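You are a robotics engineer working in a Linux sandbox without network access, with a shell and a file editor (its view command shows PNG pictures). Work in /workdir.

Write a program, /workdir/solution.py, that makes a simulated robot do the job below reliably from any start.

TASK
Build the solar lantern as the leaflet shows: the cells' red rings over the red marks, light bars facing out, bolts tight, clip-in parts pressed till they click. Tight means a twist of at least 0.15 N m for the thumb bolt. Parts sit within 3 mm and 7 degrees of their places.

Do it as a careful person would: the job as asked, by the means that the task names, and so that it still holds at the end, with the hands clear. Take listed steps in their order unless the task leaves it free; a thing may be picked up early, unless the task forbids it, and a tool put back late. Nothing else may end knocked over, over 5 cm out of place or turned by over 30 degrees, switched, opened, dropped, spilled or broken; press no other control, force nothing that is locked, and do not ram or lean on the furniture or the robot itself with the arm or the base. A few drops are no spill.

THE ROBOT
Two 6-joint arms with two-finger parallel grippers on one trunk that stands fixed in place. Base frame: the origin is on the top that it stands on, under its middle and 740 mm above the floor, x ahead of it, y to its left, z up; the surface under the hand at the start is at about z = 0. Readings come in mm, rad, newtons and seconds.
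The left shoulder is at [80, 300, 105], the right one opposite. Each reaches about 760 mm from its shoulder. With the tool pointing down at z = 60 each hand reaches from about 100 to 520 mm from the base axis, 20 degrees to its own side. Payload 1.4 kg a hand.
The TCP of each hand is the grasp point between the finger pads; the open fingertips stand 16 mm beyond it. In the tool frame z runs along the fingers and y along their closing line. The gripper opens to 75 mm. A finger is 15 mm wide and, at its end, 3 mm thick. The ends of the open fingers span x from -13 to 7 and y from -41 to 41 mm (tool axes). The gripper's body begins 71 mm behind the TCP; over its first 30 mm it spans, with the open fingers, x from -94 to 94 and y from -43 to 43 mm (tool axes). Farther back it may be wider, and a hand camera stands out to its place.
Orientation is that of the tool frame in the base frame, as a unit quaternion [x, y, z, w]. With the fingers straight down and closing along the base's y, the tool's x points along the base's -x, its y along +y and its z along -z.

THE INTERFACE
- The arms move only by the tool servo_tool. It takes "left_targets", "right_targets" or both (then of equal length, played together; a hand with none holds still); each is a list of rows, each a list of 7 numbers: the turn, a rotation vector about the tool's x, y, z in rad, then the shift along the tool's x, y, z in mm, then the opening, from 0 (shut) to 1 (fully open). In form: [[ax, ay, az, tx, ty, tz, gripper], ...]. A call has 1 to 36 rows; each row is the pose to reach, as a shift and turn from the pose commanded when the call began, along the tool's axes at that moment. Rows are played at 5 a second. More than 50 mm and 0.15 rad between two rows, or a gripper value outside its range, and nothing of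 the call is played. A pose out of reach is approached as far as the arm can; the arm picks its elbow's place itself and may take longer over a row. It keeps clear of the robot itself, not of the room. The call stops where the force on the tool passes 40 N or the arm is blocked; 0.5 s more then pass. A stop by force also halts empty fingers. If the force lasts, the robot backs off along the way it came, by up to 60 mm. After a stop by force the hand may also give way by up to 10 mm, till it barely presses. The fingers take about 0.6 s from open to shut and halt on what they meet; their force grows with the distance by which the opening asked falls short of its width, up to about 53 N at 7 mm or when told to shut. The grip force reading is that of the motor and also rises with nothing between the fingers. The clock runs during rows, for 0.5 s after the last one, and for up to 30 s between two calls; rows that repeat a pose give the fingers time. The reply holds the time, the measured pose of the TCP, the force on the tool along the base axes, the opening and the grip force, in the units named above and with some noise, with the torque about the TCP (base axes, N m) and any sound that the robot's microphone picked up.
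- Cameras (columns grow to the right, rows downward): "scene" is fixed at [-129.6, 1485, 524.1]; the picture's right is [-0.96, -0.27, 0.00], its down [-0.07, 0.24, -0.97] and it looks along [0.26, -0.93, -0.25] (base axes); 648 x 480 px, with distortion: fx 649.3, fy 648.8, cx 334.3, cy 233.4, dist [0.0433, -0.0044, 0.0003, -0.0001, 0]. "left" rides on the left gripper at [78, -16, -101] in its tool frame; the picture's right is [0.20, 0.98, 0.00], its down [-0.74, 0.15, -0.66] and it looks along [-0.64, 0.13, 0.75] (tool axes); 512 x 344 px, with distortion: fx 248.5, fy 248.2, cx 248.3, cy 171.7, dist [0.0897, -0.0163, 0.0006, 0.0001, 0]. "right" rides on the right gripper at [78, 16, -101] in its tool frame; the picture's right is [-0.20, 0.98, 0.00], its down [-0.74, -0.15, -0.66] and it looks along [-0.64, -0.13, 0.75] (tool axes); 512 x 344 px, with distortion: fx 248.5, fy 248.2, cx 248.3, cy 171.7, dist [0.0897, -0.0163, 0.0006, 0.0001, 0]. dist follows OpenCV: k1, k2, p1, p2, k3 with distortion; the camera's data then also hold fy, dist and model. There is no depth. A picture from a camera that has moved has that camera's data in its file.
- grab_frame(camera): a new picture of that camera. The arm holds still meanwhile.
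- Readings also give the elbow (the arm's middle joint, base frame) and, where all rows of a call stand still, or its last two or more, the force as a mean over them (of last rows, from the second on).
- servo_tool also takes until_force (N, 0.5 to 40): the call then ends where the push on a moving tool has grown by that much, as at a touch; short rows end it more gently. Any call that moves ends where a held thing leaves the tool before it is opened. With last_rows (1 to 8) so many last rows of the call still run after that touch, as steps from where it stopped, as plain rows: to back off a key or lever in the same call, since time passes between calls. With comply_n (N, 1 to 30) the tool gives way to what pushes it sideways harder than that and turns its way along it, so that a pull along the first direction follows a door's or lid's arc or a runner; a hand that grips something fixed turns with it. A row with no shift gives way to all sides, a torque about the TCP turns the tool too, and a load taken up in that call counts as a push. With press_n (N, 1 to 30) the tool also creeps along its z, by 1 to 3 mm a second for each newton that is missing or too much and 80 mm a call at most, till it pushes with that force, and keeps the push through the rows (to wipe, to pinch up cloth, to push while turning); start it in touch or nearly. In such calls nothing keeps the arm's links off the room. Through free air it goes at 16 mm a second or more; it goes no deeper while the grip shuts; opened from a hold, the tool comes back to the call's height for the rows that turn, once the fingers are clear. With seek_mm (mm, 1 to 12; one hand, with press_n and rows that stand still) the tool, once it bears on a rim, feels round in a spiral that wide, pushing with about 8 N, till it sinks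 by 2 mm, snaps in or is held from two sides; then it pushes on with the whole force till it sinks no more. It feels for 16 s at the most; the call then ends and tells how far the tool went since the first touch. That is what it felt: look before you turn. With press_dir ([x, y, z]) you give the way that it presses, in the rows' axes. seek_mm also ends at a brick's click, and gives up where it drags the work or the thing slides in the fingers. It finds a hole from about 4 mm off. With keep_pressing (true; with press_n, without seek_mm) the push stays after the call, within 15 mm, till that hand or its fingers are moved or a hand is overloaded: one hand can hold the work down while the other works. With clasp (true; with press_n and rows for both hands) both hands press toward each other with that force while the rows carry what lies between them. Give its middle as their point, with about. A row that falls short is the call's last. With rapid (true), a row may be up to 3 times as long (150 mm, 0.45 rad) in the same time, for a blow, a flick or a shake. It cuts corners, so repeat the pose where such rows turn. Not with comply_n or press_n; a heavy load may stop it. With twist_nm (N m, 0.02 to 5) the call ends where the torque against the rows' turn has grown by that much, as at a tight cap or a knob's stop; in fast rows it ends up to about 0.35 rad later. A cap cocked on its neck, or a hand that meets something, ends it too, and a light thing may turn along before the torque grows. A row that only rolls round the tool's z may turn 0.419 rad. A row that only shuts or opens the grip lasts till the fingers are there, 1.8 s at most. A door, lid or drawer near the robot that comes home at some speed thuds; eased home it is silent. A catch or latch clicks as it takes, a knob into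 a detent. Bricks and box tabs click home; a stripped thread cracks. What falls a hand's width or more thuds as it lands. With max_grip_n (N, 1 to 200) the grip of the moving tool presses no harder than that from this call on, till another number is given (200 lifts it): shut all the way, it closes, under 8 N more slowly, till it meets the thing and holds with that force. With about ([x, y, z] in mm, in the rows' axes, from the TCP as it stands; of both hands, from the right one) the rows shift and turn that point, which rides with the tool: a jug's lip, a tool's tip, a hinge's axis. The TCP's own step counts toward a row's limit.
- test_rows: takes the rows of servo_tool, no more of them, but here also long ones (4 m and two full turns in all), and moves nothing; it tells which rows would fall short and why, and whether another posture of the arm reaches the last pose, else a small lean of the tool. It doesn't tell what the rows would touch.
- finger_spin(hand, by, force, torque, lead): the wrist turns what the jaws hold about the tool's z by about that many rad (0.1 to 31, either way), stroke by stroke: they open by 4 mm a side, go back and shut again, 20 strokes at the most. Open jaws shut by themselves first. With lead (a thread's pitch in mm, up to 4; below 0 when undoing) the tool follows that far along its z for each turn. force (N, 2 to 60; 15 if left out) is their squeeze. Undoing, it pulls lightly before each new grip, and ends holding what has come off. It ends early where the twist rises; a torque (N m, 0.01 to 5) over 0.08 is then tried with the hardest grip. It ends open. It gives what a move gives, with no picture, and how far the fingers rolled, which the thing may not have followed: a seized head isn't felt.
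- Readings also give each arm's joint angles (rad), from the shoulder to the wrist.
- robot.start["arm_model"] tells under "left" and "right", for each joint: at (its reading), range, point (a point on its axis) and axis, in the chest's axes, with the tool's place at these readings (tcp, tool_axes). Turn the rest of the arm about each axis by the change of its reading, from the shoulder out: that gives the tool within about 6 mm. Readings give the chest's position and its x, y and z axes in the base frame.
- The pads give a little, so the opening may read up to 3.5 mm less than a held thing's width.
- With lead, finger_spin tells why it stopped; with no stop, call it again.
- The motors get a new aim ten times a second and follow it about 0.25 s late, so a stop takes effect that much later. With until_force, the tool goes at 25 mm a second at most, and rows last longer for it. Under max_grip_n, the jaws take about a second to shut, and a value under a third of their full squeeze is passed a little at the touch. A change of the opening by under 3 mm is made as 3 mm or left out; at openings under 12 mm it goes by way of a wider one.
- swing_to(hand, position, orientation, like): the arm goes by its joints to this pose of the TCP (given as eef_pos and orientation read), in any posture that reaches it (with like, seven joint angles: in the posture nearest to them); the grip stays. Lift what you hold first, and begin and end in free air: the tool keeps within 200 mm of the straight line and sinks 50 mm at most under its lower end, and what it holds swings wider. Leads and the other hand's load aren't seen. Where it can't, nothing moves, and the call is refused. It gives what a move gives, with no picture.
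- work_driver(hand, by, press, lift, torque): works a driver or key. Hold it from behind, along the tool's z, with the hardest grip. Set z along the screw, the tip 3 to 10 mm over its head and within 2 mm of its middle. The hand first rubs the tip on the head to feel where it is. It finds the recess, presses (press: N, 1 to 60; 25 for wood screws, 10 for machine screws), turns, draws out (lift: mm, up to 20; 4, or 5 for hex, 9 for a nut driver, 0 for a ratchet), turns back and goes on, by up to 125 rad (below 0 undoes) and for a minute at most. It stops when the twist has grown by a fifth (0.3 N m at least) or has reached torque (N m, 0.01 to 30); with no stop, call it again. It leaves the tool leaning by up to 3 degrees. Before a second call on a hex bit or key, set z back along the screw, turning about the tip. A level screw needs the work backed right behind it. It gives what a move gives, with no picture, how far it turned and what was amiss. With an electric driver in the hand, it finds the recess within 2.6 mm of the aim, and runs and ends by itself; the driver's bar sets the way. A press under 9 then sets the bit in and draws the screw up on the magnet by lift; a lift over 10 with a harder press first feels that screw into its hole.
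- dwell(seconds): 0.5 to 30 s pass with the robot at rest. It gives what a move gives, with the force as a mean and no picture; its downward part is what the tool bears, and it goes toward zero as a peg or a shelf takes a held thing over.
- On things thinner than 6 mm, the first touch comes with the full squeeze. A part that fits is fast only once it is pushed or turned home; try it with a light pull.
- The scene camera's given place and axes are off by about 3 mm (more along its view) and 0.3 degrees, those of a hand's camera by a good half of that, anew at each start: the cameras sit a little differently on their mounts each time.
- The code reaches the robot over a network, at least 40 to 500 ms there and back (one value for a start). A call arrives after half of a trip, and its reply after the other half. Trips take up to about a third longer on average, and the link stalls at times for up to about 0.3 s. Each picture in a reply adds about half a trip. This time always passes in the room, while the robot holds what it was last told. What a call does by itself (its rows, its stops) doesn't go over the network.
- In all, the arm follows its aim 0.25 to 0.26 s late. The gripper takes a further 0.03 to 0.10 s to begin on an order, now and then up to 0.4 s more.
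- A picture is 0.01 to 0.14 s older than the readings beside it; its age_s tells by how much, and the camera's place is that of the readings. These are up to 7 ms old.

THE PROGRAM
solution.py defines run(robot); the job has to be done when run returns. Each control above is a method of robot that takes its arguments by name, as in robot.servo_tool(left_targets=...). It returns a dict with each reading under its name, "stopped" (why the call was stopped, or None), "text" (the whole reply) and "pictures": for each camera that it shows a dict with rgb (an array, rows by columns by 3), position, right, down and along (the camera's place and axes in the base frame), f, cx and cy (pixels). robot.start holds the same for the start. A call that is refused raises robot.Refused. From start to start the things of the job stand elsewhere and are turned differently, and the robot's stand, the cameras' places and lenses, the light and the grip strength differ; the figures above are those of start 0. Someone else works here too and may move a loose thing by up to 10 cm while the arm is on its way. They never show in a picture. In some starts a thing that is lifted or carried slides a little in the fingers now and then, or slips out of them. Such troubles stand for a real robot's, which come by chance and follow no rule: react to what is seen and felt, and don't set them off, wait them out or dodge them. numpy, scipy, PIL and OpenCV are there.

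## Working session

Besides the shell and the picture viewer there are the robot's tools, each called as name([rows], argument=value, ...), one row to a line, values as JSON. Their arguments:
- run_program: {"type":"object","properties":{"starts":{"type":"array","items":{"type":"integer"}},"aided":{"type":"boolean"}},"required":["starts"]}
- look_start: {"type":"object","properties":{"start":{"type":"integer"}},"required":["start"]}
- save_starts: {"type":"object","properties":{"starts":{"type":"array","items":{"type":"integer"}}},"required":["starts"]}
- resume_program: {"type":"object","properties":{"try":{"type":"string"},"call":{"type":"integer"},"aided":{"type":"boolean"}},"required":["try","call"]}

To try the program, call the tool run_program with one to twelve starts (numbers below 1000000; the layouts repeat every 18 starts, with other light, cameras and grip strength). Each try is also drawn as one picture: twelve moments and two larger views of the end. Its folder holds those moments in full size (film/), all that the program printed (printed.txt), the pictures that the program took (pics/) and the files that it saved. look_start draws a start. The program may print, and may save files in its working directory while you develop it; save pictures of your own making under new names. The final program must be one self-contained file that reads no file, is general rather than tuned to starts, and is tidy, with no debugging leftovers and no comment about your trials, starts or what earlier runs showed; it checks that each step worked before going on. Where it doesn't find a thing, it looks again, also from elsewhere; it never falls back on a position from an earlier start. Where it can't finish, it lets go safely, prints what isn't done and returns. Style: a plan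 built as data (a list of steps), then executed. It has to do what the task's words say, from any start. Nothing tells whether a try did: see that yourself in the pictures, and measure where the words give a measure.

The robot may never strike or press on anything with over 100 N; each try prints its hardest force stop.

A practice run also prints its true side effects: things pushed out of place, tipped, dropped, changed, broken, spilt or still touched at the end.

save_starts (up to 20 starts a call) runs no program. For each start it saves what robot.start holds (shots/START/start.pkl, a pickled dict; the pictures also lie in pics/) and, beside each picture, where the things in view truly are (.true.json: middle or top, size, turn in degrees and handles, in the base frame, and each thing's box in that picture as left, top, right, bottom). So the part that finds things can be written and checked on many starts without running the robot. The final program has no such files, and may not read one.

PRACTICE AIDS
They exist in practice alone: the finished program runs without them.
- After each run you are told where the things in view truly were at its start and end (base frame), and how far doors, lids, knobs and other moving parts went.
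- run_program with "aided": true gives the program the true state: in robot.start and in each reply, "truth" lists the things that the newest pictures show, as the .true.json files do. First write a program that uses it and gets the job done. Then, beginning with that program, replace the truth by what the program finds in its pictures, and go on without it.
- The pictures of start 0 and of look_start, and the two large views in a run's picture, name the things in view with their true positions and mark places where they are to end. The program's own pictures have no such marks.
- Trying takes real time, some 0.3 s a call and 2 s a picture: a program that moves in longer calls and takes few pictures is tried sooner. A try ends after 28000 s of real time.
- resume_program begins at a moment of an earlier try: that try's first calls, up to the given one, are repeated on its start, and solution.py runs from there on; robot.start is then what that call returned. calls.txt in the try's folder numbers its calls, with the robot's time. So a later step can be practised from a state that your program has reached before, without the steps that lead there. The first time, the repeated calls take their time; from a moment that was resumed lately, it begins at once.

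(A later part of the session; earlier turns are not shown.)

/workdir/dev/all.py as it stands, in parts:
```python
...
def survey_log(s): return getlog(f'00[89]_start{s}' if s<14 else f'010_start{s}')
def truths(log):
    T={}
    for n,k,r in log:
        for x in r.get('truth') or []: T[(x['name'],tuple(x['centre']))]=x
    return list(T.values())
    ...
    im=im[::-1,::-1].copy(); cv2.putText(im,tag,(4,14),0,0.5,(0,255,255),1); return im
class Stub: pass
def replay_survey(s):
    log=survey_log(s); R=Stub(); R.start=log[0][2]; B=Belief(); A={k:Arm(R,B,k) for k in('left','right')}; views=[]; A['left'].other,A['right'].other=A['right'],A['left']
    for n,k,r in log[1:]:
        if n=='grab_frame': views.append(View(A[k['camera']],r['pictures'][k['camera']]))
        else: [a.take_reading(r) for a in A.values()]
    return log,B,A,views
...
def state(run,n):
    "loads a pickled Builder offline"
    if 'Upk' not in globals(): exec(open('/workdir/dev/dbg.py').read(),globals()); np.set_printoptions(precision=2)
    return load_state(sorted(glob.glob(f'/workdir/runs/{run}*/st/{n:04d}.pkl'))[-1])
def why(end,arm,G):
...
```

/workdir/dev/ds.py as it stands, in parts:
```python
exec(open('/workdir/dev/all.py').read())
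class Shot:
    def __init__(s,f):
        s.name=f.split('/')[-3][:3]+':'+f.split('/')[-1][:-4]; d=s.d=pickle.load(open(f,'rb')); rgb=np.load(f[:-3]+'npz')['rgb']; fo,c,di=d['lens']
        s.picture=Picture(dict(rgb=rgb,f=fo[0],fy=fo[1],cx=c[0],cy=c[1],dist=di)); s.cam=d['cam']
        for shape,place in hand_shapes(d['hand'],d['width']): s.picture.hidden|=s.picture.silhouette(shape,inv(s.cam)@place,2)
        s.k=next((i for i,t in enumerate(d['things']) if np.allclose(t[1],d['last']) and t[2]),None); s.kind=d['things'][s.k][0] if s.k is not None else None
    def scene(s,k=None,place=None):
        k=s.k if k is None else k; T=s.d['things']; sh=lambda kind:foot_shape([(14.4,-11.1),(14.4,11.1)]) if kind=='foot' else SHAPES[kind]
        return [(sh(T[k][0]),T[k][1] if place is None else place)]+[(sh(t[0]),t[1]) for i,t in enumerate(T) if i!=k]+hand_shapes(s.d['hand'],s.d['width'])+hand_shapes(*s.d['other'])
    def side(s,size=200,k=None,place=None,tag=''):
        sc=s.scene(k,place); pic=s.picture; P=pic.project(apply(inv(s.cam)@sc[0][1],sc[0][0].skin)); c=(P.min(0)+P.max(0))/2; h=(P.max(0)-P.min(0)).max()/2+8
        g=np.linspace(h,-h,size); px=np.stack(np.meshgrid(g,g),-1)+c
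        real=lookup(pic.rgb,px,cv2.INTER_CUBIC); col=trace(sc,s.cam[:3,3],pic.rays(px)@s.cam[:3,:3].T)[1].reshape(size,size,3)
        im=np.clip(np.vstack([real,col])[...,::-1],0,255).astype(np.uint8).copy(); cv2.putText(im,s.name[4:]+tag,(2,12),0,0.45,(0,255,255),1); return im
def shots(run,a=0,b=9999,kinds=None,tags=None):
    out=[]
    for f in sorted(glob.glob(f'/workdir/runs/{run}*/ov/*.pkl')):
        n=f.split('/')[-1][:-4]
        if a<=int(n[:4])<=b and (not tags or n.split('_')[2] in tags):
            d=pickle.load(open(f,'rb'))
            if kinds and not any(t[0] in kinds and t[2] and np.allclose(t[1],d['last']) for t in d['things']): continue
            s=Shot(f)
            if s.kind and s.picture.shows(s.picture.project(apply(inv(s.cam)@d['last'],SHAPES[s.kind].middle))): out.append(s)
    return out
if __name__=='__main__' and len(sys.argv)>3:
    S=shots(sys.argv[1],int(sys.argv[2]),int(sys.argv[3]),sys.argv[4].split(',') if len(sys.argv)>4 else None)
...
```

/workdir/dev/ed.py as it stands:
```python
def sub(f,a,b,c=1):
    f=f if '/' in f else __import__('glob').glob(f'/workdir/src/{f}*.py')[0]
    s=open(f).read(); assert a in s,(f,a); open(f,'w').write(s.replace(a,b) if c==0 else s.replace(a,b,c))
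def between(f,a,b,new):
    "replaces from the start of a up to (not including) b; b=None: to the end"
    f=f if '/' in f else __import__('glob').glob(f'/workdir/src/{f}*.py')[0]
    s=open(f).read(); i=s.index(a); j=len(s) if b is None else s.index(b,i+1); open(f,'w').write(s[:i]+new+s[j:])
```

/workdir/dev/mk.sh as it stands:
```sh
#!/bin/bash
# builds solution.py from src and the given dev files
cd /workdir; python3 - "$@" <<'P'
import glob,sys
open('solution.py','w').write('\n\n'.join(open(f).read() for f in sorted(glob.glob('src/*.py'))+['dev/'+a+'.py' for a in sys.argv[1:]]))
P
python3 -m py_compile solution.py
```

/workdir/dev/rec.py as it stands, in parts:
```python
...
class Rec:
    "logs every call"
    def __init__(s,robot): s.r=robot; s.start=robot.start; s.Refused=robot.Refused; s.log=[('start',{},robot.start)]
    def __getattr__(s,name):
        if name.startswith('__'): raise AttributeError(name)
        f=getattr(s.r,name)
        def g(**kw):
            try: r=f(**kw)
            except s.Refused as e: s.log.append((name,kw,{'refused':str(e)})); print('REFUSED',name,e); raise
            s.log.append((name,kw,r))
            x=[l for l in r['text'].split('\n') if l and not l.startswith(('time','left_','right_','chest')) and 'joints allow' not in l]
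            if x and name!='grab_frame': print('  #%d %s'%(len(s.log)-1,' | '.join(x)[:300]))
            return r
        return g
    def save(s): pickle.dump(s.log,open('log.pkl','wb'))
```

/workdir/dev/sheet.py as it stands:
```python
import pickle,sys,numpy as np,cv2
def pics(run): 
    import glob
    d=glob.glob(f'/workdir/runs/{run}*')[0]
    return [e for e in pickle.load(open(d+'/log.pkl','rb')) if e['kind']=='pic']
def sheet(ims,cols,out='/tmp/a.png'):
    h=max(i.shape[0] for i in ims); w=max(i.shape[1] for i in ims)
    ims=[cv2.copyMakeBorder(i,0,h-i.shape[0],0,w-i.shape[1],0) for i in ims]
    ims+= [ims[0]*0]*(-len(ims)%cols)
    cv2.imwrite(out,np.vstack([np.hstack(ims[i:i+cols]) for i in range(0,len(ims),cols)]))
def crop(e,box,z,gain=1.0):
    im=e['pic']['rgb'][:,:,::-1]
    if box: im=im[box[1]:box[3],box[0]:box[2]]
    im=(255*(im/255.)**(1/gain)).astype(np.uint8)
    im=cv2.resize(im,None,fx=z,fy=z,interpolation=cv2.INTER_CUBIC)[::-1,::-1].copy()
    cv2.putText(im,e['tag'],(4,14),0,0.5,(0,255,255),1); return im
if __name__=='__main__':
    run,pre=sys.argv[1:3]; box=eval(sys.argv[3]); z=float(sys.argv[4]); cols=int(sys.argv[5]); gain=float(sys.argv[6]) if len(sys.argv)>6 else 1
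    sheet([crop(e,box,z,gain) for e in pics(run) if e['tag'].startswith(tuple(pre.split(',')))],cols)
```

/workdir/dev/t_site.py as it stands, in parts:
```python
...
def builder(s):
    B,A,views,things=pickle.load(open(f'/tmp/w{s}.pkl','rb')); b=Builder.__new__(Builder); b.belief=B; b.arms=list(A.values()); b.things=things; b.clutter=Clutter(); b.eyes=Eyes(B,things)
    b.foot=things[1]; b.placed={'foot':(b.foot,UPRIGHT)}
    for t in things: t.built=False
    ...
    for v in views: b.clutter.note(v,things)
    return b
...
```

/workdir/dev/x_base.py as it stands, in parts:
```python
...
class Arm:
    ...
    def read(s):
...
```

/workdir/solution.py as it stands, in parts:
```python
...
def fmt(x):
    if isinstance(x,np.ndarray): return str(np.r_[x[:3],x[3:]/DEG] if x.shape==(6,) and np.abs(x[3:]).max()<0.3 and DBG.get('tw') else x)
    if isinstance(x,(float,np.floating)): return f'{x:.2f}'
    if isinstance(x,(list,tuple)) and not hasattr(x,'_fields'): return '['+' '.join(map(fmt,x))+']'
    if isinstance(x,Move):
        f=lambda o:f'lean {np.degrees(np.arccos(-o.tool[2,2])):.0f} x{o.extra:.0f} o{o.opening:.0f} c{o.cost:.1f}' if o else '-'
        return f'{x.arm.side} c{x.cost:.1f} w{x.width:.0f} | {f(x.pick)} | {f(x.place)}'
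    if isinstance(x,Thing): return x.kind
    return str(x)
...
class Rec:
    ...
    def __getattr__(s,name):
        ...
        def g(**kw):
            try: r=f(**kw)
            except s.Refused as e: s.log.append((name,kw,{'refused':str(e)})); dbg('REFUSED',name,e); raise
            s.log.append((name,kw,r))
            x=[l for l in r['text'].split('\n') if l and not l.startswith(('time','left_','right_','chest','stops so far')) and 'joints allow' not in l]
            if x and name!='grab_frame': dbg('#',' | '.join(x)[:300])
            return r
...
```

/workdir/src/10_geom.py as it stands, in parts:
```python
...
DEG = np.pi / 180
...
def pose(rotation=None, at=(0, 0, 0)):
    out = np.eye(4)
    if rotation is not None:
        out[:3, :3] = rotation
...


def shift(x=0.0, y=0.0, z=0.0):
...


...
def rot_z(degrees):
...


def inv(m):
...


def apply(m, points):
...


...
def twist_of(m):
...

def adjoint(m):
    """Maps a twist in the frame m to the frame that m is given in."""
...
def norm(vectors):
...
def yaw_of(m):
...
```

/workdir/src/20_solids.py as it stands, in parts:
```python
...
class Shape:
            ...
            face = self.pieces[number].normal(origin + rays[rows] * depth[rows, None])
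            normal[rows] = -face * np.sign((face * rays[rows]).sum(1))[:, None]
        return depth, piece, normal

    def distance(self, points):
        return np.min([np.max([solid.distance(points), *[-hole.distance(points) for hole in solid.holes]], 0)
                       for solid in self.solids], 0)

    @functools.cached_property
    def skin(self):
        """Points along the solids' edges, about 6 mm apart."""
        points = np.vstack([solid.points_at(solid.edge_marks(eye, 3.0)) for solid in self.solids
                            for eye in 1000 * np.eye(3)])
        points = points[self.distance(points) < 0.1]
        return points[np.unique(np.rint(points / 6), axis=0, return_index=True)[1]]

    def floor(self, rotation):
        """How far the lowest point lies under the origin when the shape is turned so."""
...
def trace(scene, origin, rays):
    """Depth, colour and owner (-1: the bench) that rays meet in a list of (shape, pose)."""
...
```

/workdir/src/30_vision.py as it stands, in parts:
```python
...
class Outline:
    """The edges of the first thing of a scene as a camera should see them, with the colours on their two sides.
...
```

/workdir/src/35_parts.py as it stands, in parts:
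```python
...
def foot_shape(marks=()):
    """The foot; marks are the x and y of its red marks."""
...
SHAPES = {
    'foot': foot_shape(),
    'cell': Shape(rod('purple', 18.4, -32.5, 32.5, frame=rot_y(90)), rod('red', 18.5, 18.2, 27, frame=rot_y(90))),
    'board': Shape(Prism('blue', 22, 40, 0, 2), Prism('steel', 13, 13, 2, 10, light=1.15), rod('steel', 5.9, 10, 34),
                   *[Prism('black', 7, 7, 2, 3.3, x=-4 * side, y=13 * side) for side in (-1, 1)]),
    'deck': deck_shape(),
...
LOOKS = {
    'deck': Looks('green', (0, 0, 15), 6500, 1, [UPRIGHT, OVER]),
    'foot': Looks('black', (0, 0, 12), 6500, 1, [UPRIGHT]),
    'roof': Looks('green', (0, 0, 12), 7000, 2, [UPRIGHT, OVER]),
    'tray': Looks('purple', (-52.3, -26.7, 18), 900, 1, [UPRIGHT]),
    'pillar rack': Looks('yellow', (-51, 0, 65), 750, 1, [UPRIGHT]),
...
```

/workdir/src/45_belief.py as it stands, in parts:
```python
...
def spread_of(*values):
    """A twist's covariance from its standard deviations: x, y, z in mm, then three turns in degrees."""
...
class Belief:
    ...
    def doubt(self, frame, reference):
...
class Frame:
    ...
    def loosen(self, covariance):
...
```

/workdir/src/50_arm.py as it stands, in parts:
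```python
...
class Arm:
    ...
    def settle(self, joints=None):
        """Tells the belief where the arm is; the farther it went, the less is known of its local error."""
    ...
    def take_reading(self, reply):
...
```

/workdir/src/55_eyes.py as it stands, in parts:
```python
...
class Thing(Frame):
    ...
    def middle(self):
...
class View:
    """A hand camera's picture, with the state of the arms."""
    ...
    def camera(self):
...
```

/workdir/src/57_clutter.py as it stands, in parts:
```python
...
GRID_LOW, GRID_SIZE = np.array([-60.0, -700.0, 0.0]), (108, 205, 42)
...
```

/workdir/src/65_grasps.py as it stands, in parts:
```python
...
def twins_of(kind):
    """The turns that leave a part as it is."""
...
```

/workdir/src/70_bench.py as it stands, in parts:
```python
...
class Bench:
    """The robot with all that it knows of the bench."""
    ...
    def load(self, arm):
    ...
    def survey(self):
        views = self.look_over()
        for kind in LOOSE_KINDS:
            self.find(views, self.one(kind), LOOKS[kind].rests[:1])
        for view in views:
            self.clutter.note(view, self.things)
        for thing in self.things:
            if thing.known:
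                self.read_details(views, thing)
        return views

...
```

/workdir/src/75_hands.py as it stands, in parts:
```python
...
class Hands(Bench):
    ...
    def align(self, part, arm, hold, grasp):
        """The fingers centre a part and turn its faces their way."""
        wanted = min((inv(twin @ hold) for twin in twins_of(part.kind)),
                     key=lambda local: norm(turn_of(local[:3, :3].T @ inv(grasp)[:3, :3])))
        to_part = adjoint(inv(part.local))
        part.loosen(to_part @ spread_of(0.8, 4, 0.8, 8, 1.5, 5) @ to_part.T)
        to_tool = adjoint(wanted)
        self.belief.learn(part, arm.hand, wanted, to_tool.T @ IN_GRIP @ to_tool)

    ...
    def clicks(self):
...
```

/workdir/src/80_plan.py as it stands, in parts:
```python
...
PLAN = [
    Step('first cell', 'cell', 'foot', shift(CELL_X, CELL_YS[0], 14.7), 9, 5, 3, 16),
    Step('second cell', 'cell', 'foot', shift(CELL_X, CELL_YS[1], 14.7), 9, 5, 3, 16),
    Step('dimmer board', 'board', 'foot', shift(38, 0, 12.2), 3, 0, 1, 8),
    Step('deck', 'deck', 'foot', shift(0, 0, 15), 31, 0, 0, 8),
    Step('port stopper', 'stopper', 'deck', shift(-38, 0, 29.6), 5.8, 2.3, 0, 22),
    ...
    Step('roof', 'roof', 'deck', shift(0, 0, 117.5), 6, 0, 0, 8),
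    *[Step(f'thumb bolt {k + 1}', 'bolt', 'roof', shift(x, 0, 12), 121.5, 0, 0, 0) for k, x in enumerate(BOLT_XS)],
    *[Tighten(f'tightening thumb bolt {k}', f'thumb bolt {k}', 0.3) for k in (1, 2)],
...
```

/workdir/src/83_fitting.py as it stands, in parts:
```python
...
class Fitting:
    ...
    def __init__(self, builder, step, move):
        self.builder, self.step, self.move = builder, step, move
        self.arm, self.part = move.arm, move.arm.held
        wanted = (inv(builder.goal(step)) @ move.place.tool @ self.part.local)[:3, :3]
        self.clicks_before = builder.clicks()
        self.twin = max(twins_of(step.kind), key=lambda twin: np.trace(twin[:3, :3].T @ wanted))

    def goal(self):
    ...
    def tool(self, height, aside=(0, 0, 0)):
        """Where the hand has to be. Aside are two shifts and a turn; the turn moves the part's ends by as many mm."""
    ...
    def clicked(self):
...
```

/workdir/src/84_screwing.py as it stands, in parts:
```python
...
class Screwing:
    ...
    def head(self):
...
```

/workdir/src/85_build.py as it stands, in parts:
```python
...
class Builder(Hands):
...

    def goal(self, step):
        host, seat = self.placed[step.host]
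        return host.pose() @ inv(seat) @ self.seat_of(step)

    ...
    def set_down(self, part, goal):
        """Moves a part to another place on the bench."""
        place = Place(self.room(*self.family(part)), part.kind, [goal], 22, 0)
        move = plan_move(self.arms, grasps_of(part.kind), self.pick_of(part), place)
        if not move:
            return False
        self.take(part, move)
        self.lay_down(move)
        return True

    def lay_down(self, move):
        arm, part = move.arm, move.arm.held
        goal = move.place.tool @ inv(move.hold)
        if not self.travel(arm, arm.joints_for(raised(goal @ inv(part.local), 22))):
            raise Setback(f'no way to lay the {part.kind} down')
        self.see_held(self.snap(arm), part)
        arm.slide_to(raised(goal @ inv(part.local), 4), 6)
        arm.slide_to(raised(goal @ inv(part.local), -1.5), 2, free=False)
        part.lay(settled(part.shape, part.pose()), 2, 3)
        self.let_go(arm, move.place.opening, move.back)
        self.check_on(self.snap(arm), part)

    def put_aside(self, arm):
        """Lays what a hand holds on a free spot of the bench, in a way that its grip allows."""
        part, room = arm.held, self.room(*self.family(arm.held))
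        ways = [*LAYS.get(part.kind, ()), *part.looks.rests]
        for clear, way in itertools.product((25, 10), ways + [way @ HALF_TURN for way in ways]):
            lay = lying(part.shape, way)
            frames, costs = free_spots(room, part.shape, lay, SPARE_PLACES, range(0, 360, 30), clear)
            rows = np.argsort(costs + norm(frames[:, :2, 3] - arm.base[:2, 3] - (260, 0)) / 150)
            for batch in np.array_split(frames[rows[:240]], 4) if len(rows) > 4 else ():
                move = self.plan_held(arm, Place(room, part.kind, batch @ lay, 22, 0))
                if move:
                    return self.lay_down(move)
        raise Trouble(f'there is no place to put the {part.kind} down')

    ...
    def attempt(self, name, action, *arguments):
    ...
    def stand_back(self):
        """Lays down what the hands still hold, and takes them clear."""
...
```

```bash
cd /workdir; cat > /tmp/e.py <<'E'
exec(open('dev/ed.py').read())
sub('65','''@functools.cache
def grasps_of''','''def nearest_twin(kind, place, like):
    """Of those turns, the one that makes a part's pose most like another."""
    wanted = place[:3, :3].T @ like[:3, :3]
    return max(twins_of(kind), key=lambda twin: np.trace(twin[:3, :3].T @ wanted))


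@functools.cache
def grasps_of''')
between('75',"        wanted = min((inv(twin","        to_part = adjoint(inv(part.local))\n        part.loosen(to_part @ spread_of(0.8","        wanted = inv(hold) @ nearest_twin(part.kind, inv(hold), inv(grasp))\n")
between('83',"        wanted = (inv(builder.goal","\n    def goal","""        self.clicks_before = builder.clicks()
        self.twin = nearest_twin(step.kind, builder.goal(step), move.place.tool @ self.part.local)
""")
sub('85',"""        goal = move.place.tool @ inv(move.hold)
""","""        goal = move.place.tool @ inv(move.hold)
        goal = goal @ nearest_twin(part.kind, goal, move.place.tool @ part.local)
""")
E
python3 /tmp/e.py
cat > dev/dbg.py <<'E'
import pickle,os,io,time,zlib,traceback
np.set_printoptions(precision=1,suppress=True,linewidth=200)
DBG={'n':0,'robot':None,'t0':time.time(),'seen':[],'b':None,'mute':0,'truth':{}}
def fmt(x):
    if isinstance(x,np.ndarray): return str(x).replace('  ',' ').replace('[ ','[')
    if isinstance(x,(float,np.floating)): return f'{x:.2f}'
    if isinstance(x,(list,tuple)) and not hasattr(x,'_fields'): return '['+' '.join(map(fmt,x))+']'
    if isinstance(x,Move):
        f=lambda o:f'lean {np.degrees(np.arccos(-o.tool[2,2])):.0f} x{o.extra:.0f} o{o.opening:.0f} c{o.cost:.1f}' if o else '-'
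        return f'{x.arm.side} c{x.cost:.1f} w{x.width:.0f} | {f(x.pick)} | {f(x.place)}'
    if isinstance(x,Thing): return x.kind
    if isinstance(x,Arm): return x.side
    return str(x)
def twd(m): t=twist_of(m); return np.r_[t[:3],t[3:]/DEG]
def now(): return DBG['robot'].count+DBG['n'] if DBG['robot'] else 0
def dbg(tag,*a):
    flush()
    with open('dbg.txt','a') as f: print(now(),tag,*map(fmt,a),file=f)
def flush():
    seen,DBG['seen']=DBG['seen'],[]; b=DBG['b']
    for view in dict.fromkeys(s[0] for s in seen):
        own=[s for s in seen if s[0] is view]; things=[s[1] for s in own]; os.makedirs('ov',exist_ok=True)
        pickle.dump(dict(arm=view.arm.side,cam=own[-1][4],width=view.width,hand=own[-1][5],other=view.other_hand_state,pic=view.call,
            things=[(t.kind,p,t in things,None) for t,p in own[-1][6]],doubts=[(s[1].kind,s[7],s[8]) for s in own],
            lens=(view.picture.focal,view.picture.centre,view.picture.dist),last=own[-1][9]),open(f'ov/{view.call:04d}_{view.arm.side[0]}_{now()-view.call}.pkl','wb'))
        with open('dbg.txt','a') as f: print(view.call,'see',view.arm.side[0],'; '.join(f"{s[1].kind} {fmt(s[2])}"+(f" {fmt(s[3])}" if s[3] is not None and (norm(s[3][:3])>0.9 or norm(s[3][3:])>1.5) else '') for s in own),file=f)
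class Rec:
    "logs every call"
    def __init__(s,robot): s.r=robot; s.start=robot.start; s.Refused=robot.Refused; s.log=[]; s.count=0; DBG['robot']=s; s.note(robot.start)
    def note(s,r):
        if r.get('truth'): DBG['truth']=r['truth']
    def __getattr__(s,name):
        if name.startswith('__'): raise AttributeError(name)
        f=getattr(s.r,name)
        def g(**kw):
            flush(); s.count+=1
            try: r=f(**kw)
            except s.Refused as e: s.log.append((now(),name,kw,{'refused':str(e)})); dbg('REFUSED',name,e); raise
            s.log.append((now(),name,kw,{k:v for k,v in r.items() if k!='pictures'})); s.note(r)
            x=[l for l in r['text'].split('\n') if l and not l.startswith(('time','left_','right_','chest','stops so far')) and 'joints allow' not in l]
            if x and name!='grab_frame': dbg('#',' | '.join(x)[:300])
            return r
        return g
    def save(s): flush(); pickle.dump(s.log,open('log.pkl','wb'))
class Pk(pickle.Pickler):
    def persistent_id(s,o):
        if isinstance(o,Rec): return ('robot',0)
        if isinstance(o,type) and globals().get(o.__name__) is o and o.__module__==Rec.__module__: return ('g',o.__name__)
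        if isinstance(o,Shape):
            for k,v in SHAPES.items():
                if v is o: return ('shape',k)
        if isinstance(o,Looks):
            for k,v in LOOKS.items():
                if v is o: return ('looks',k)
        if isinstance(o,np.ndarray) and o.shape==GRID_SIZE: return ('none',0)
class Upk(pickle.Unpickler):
    def persistent_load(s,p): return DBG['robot'] if p[0]=='robot' else globals()[p[1]] if p[0]=='g' else SHAPES[p[1]] if p[0]=='shape' else LOOKS[p[1]] if p[0]=='looks' else None
def keep_state(b,tag):
    os.makedirs('st',exist_ok=True); f=io.BytesIO(); Pk(f).dump(b); open(f'st/{now():04d}.pkl','wb').write(zlib.compress(f.getvalue(),1))
    dbg('STATE',tag,f"t={time.time()-DBG['t0']:.0f} cpu={time.process_time():.0f}")
def load_state(path):
    DBG['n']=int(os.path.basename(path)[:4]); b=DBG['b']=Upk(io.BytesIO(zlib.decompress(open(path,'rb').read()))).load()
    b.foot.shape=foot_shape(b.marks)
    return b
def wrap_(owner,name,pre=None,post=None,mute=False):
    f=getattr(owner,name); static=isinstance(vars(owner).get(name),staticmethod)
    def g(*a,**k):
        c=pre and pre(*a,**k); DBG['mute']+=mute
        try: r=f(*a,**k)
        finally: DBG['mute']-=mute
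        if post: post(c,r,*a,**k)
        return r
    setattr(owner,name,staticmethod(g) if static else g)
def true_of(thing):
    "truth beside belief, relative to the true foot"
    b=DBG['b']; T=DBG['truth']; key={'bolt':'thumb bolt'}.get(thing.kind,thing.kind)
    xs=[x for x in T if key in x['name'].split() or x['name'].endswith(key)]; xs=[x for x in xs if x['name'].endswith('rack')==thing.kind.endswith('rack')]
    if not xs: return 'no truth'
    x=min(xs,key=lambda x:norm(np.array(x['centre'])-thing.middle())); f=[x for x in T if x['name'].endswith('foot')]
    out=f"true {x['centre']} yaw {x['yaw']} tilt {x.get('tilt')} (belief {fmt(thing.middle())} {yaw_of(thing.pose()):.0f})"
    if f and thing is not b.foot: out+=f" on foot {fmt(apply(inv(shift(*f[0]['centre'][:2])@rot_z(f[0]['yaw'])),x['centre']))}"
    return out
def patch():
    def view_post(c,r,s,arm,data): s.call=now(); s.other_hand_state=arm.other.hand.pose(),arm.other.width
    wrap_(View,'__init__',None,view_post)
    def ob_pre(s,view,thing,*a,**k): cam=view.camera(); return inv(cam)@thing.pose(),s.belief.doubt(thing,view.arm.camera)
    def ob_post(c,r,s,view,thing,*a,**k):
        if r is None or DBG['mute']: return
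        cam=view.camera(); mid=shift(*thing.shape.middle)
        DBG['seen'].append((view,thing,r,twd(inv(c[0]@mid)@inv(cam)@thing.pose()@mid),cam,view.arm.hand.pose(),[(t,t.pose()) for t in s.things if t.known or t is thing],c[0],c[1],thing.pose()))
    wrap_(Eyes,'observe',ob_pre,ob_post)
    wrap_(Setback,'__init__',lambda s,*a:dbg('SETBACK',*a)); wrap_(Trouble,'__init__',lambda s,*a:dbg('TROUBLE',*a))
    wrap_(Bench,'find',None,lambda c,r,s,v,t,rests:(r or len(v)>5) and dbg('find',t,r,true_of(t) if r else '') ,mute=True)
    wrap_(Bench,'locate',lambda s,t:dbg('LOCATE',t,t.last_seen,true_of(t)))
    wrap_(Bench,'read_details',None,lambda c,r,s,v,t:t.kind in('deck','cell','bar','foot') and (r or abs(t.lead)<0.1) and dbg('lead',t,t.lead,r,s.marks if t.kind=='foot' else ''))
    wrap_(Bench,'travel',None,lambda c,r,s,arm,*a:r or dbg('NO TRAVEL',arm))
    wrap_(Bench,'view_of',None,lambda c,r,s,arm,*a,**k:r or dbg('no view',arm))
    wrap_(Builder,'attempt',lambda s,name,*a:keep_state(s,'before '+name))
    wrap_(Builder,'recover',lambda s:any(not t.known for t in s.things) and keep_state(s,'recover'))
    wrap_(Builder,'relay',lambda s,p,st:dbg('relay',p),lambda c,r,*a:r or dbg('NO RELAY'))
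    wrap_(Builder,'put_aside',lambda s,arm:dbg('put aside',arm,arm.held))
    wrap_(Builder,'lay_down',lambda s,m:dbg('lay down',m,m.place.tool[:3,3]))
    wrap_(Hands,'take',lambda s,p,m:dbg('take',p,m,true_of(p)),lambda c,r,s,p,m:dbg('held',f'w {m.arm.width:.1f}',true_of(p)))
    wrap_(Hands,'push',lambda arm,f,*a:arm.hand.pose(),lambda c,r,arm,f,*a:dbg('push',f,arm.hand.pose()[:3,3]-c[:3,3]))
    wrap_(Hands,'poke',lambda s,p,f:dbg('poke',f))
    wrap_(Fitting,'insert',lambda s:dbg('insert','doubt',s.doubt()))
    wrap_(Fitting,'lower',None,lambda c,r,s,aside,low:dbg('peck',np.array(aside),'->',twd(inv(s.goal())@s.part.pose()),'lowest',float(low)))
    wrap_(Fitting,'misfit',None,lambda c,r,s:dbg('misfit',r,'click' if s.clicked() else '',true_of(s.part)))
    wrap_(Screwing,'__init__',None,lambda c,r,s,*a:dbg('screw',s.arm,len(s.tools),f'lean {np.degrees(np.arccos(-s.tools[0][2,2])):.0f}'))
    wrap_(Screwing,'sweep',None,lambda c,r,s:dbg('sweep',r,f'w {s.arm.width:.1f} head {s.head()[2,3]:.1f}',true_of(s.bolt).split('(')[0]))
    wrap_(Screwing,'tighten',None,lambda c,r,s:dbg('tighten',r))
E
cat > dev/x_run.py <<'E'
RESUME=None
plain_run,plain_init=run,Builder.__init__
def run(robot):
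    R=Rec(robot); patch()
    wrap_(Builder,'__init__',None,lambda c,r,s,robot:DBG.update(b=s))
    try:
        if RESUME:
            b=load_state(RESUME)
            for step in PLAN:
                if step.name not in b.placed: b.attempt(step.name,b.do,step)
            b.stand_back()
        else: plain_run(R)
    except Exception: dbg('CRASH',traceback.format_exc()); print(traceback.format_exc()[-600:])
    finally:
        R.save()
        if DBG['b']: keep_state(DBG['b'],'end')
E
python3 - <<'E'
exec(open('/workdir/dev/ed.py').read())
f='/workdir/dev/ds.py'
sub(f,"s.name=f.split('/')[-3][:3]+':'+f.split('/')[-1][:-4]; d=s.d=pickle.load(open(f,'rb')); rgb=np.load(f[:-3]+'npz')['rgb']; fo,c,di=d['lens']","s.name=f.split('/')[-3][:3]+':'+f.split('/')[-1][:-4]; d=s.d=pickle.load(open(f,'rb')); fo,c,di=d['lens']\n        rgb=np.load(f[:-3]+'npz')['rgb'] if 'pic' not in d else cv2.imread(f.rsplit('/',2)[0]+f\"/pics/{d['pic']:03d}_{d['arm']}.png\")[...,::-1]")
sub(f,"sorted(glob.glob(f'/workdir/runs/{run}*/ov/*.pkl'))","sorted(glob.glob(rundir(run)+'/ov/*.pkl'))")
sub(f,"if __name__=='__main__' and len(sys.argv)>3:","if sys.argv[0].endswith('ds.py') and len(sys.argv)>3:")
f='/workdir/dev/all.py'
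sub(f,"class Stub: pass","class Stub: pass\ndef rundir(run):\n    a,_,b=str(run).partition(':'); return sorted(glob.glob(f'/workdir/runs/{int(a):03d}_start{b or \"*\"}'))[-1]")
sub(f,"sorted(glob.glob(f'/workdir/runs/{run}*/st/{n:04d}.pkl'))[-1]","rundir(run)+f'/st/{n:04d}.pkl'")
E
cat > dev/ov.py <<'E'
# usage: ov.py run:start first last [cols] [size] [plain|full]
exec(open('/workdir/dev/ds.py').read())
a,b=int(sys.argv[2]),int(sys.argv[3]); cols=int(sys.argv[4]) if len(sys.argv)>4 else 5; S=int(sys.argv[5]) if len(sys.argv)>5 else 340
opt=' '.join(sys.argv[6:]); ims=[]
for f in sorted(glob.glob(rundir(sys.argv[1])+'/ov/*.pkl')):
    name=f.split('/')[-1][:-4]
    if not a<=int(name[:4])<=b: continue
    s=Shot(f); ks=[i for i,t in enumerate(s.d['things']) if t[2] and i!=s.k]+[s.k]
    Ps=[P for k in ks if k is not None for P in [Outline(s.picture,s.cam,s.scene(k),3.0).pixels] if len(P)]
    P=Ps[-1] if Ps else np.array([[0,0],[511,343.]])
    c=(P.min(0)+P.max(0))/2; h=max((P.max(0)-P.min(0)).max()/2+25,55)
    if 'full' in opt: c=np.array([256,172.]); h=256
    z=S/(2*h); M=np.array([[-z,0,S/2+z*c[0]],[0,-z,S/2+z*c[1]]])
    im=cv2.warpAffine((255*(s.picture.rgb[...,::-1]/255)**(1/1.3)).astype(np.uint8),M,(S,S),flags=cv2.INTER_CUBIC)
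    for k,Q in enumerate(Ps if 'plain' not in opt else []):
        for p in Q@M[:,:2].T+M[:,2]: cv2.circle(im,tuple(int(v) for v in np.rint(p*16)),10,(255,0,255) if k==len(Ps)-1 else (255,255,0),-1,cv2.LINE_AA,4)
    cv2.putText(im,name,(4,14),0,0.5,(0,255,255),1); ims.append(im)
sheet(ims,cols)
E
cat > dev/lg.sh <<'E'
#!/bin/bash
# lg.sh RUN:START first last [egrep -v pattern]
r=${1%%:*}; s=${1##*:}; [ "$r" = "$1" ] && s='*'
cat $(ls -d /workdir/runs/$(printf %03d $((10#$r)))_start$s | tail -1)/dbg.txt | awk -v a=${2:-0} -v b=${3:-99999} '($1+0>=a && $1+0<=b) || $1+0==0' | egrep -v "${4:-XXXX}" | cut -c1-${W:-170}
E
cat > dev/t_find.py <<'E'
exec(open('/workdir/dev/all.py').read())
for s in [int(a) for a in sys.argv[1:]]:
    log=survey_log(s); R=Stub(); R.start=log[0][2]; b=Bench(R); views=[]; A={a.side:a for a in b.arms}; t0=time.time()
    for n,k,r in log[1:]:
        if n=='grab_frame': [a.settle() for a in b.arms]; views.append(View(A[k['camera']],r['pictures'][k['camera']]))
        else: [a.take_reading(r) for a in A.values()]
    b.look_over=lambda:views; b.survey(); T=truths(log); out=[]
    for t in b.things[:12]:
        x=[x for x in T if x['name'].endswith(t.kind)]
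        e=f"{norm(t.middle()[:2]-x[0]['centre'][:2]):.0f}" if x and t.known else '?' if t.known else 'MISSING'
        if x and t.known and t.looks.turns and t.kind not in('stopper','handle'):
            c=360/t.looks.turns; e+=f"/{(yaw_of(t.pose())-x[0]['yaw']+c/2)%c-c/2:.0f}"
        out.append(f"{t.kind[:4]} {e}")
    print(s,f'{time.time()-t0:.0f}s',' '.join(out),'|',' '.join(f'{t.kind[0]}{t.lead:.2f}' for t in b.things if t.kind in('deck','cell','bar')),[m[0]>0 for m in b.marks],flush=True)
E
dev/mk.sh dbg x_run; (python3 dev/t_find.py 0 1 2 3 4 5 6 7 8 > /tmp/f1.txt 2>&1 & python3 dev/t_find.py 9 10 11 12 13 14 15 16 17 > /tmp/f2.txt 2>&1; wait); cat /tmp/f1.txt /tmp/f2.txt
```

```text
0 20s deck 10/-2 foot 8/-1 roof 11/-1 tray ? pill ? bar  ? hand ? disc 6 glob 7 core 10/-0 stop 8 knob 4 | d0.14 c0.71 c0.82 b0.94 b1.11 b1.18 b0.97 [True, True]
1 24s deck 5/0 foot 7/-0 roof 5/0 tray ? pill ? bar  ? hand ? disc 9 glob 6 core 7/0 stop 7 knob 9 | d0.08 c0.27 c0.63 b1.12 b1.26 b1.25 b1.09 [True, True]
2 37s deck 10/-1 foot 13/-1 roof 13/-1 tray ? pill ? bar  ? hand ? disc 16 glob 15 core 16/-1 stop 10 knob 12 | d0.04 c0.67 c0.61 b1.15 b1.13 b1.09 b1.11 [True, True]
3 24s deck 5/0 foot 3/1 roof 5/-0 tray ? pill ? bar  ? hand ? disc 4 glob 4 core 1/0 stop ? knob 3 | d0.08 c1.18 c1.13 b1.08 b0.62 b0.92 b0.81 [True, True]
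4 18s deck 8/-0 foot 9/-0 roof 8/-1 tray ? pill ? bar  ? hand ? disc 10 glob 11 core 12/-1 stop 7 knob 13 | d0.02 c1.11 c0.76 b1.12 b0.98 b1.09 b1.10 [True, True]
5 25s deck 7/0 foot 6/0 roof 7/-1 tray ? pill ? bar  ? hand ? disc 7 glob 9 core 6/-0 stop ? knob 5 | d0.25 c0.80 c0.78 b1.09 b1.03 b0.98 b1.11 [True, True]
6 29s deck 3/-0 foot 3/-1 roof 5/-1 tray ? pill ? bar  ? hand ? disc 2 glob 2 core 4/-0 stop ? knob 3 | d0.01 c1.17 c1.14 b1.07 b0.95 b0.83 b0.95 [True, True]
7 22s deck 6/0 foot 6/0 roof 6/-1 tray ? pill ? bar  ? hand ? disc 5 glob 8 core 9/1 stop 5 knob 7 | d0.02 c0.69 c1.06 b0.79 b0.79 b1.05 b0.55 [True, True]
8 16s deck 11/1 foot 7/0 roof 13/0 tray ? pill ? bar  ? hand ? disc 6 glob 8 core 5/0 stop 13 knob 9 | d0.07 c0.80 c1.22 b1.07 b1.09 b1.11 b1.08 [True, True]
9 31s deck 4/0 foot 3/-1 roof 4/-0 tray ? pill ? bar  ? hand MISSING disc 5 glob 4 core 3/-1 stop ? knob 3 | d0.02 c0.97 c1.04 b0.92 b0.93 b0.51 b0.99 [True, True]
10 42s deck 6/180 foot 5/0 roof 6/-0 tray ? pill ? bar  ? hand ? disc 6 glob 4 core 6/-1 stop 7 knob 7 | d0.04 c0.94 c0.92 b1.21 b1.14 b1.10 b1.11 [True, True]
11 30s deck 16/1 foot 13/0 roof 17/0 tray ? pill ? bar  ? hand ? disc 11 glob 13 core 13/0 stop 13 knob 14 | d0.09 c0.69 c0.64 b1.14 b1.13 b0.97 b0.85 [True, True]
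12 24s deck 12/0 foot 12/-0 roof 14/0 tray ? pill ? bar  ? hand ? disc 13 glob 13 core 12/-0 stop ? knob 13 | d0.01 c0.30 c0.29 b0.99 b1.14 b0.67 b0.47 [True, True]
13 31s deck 9/1 foot 8/1 roof 10/1 tray ? pill ? bar  ? hand MISSING disc 5 glob 7 core 6/1 stop 7 knob 10 | d0.02 c0.54 c0.91 b0.86 b0.51 b0.97 b0.55 [True, True]
14 15s deck 6/-0 foot 5/0 roof 5/-0 tray ? pill ? bar  ? hand ? disc 6 glob 5 core 5/-0 stop 6 knob 3 | d0.04 c1.10 c1.08 b1.14 b0.93 b1.14 b1.01 [True, True]
15 21s deck 5/0 foot 4/0 roof 5/0 tray ? pill ? bar  ? hand ? disc 2 glob 0 core 4/-1 stop 6 knob 5 | d0.13 c0.26 c0.65 b1.07 b1.08 b1.01 b1.17 [True, True]
16 18s deck 8/-1 foot 11/-1 roof 9/-1 tray ? pill ? bar  ? hand ? disc 17 glob 11 core 12/-1 stop ? knob 13 | d0.01 c0.64 c0.66 b1.14 b1.22 b1.00 b1.08 [True, True]
17 28s deck 13/-1 foot 7/-1 roof 14/-2 tray ? pill ? bar  ? hand ? disc 8 glob 10 core 13/-1 stop 6 knob 10 | d0.05 c1.16 c1.09 b0.59 b0.93 b0.72 b0.54 [True, True]
```

```bash
cd /workdir; python3 -m pyflakes --version 2>&1 | head -1; python3 - <<'E'
import ast,builtins,symtable
src=open('/workdir/solution.py').read()
g={}
exec(compile(src,'s','exec'),g)
def walk(t):
    for s in t.get_symbols():
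        if s.is_global() and s.is_referenced() and s.get_name() not in g and not hasattr(builtins,s.get_name()): print(t.get_name(),s.get_name())
    for c in t.get_children(): walk(c)
walk(symtable.symtable(src,'s','exec'))
g['patch']()
E
free -g | head -2
```

```text
python3.13: No module named pyflakes
top name
top side
top x
top points
top z
top axis
top width
top y
top k
               total        used        free      shared  buff/cache   available
Mem:               3           0           3           0           0           3
```

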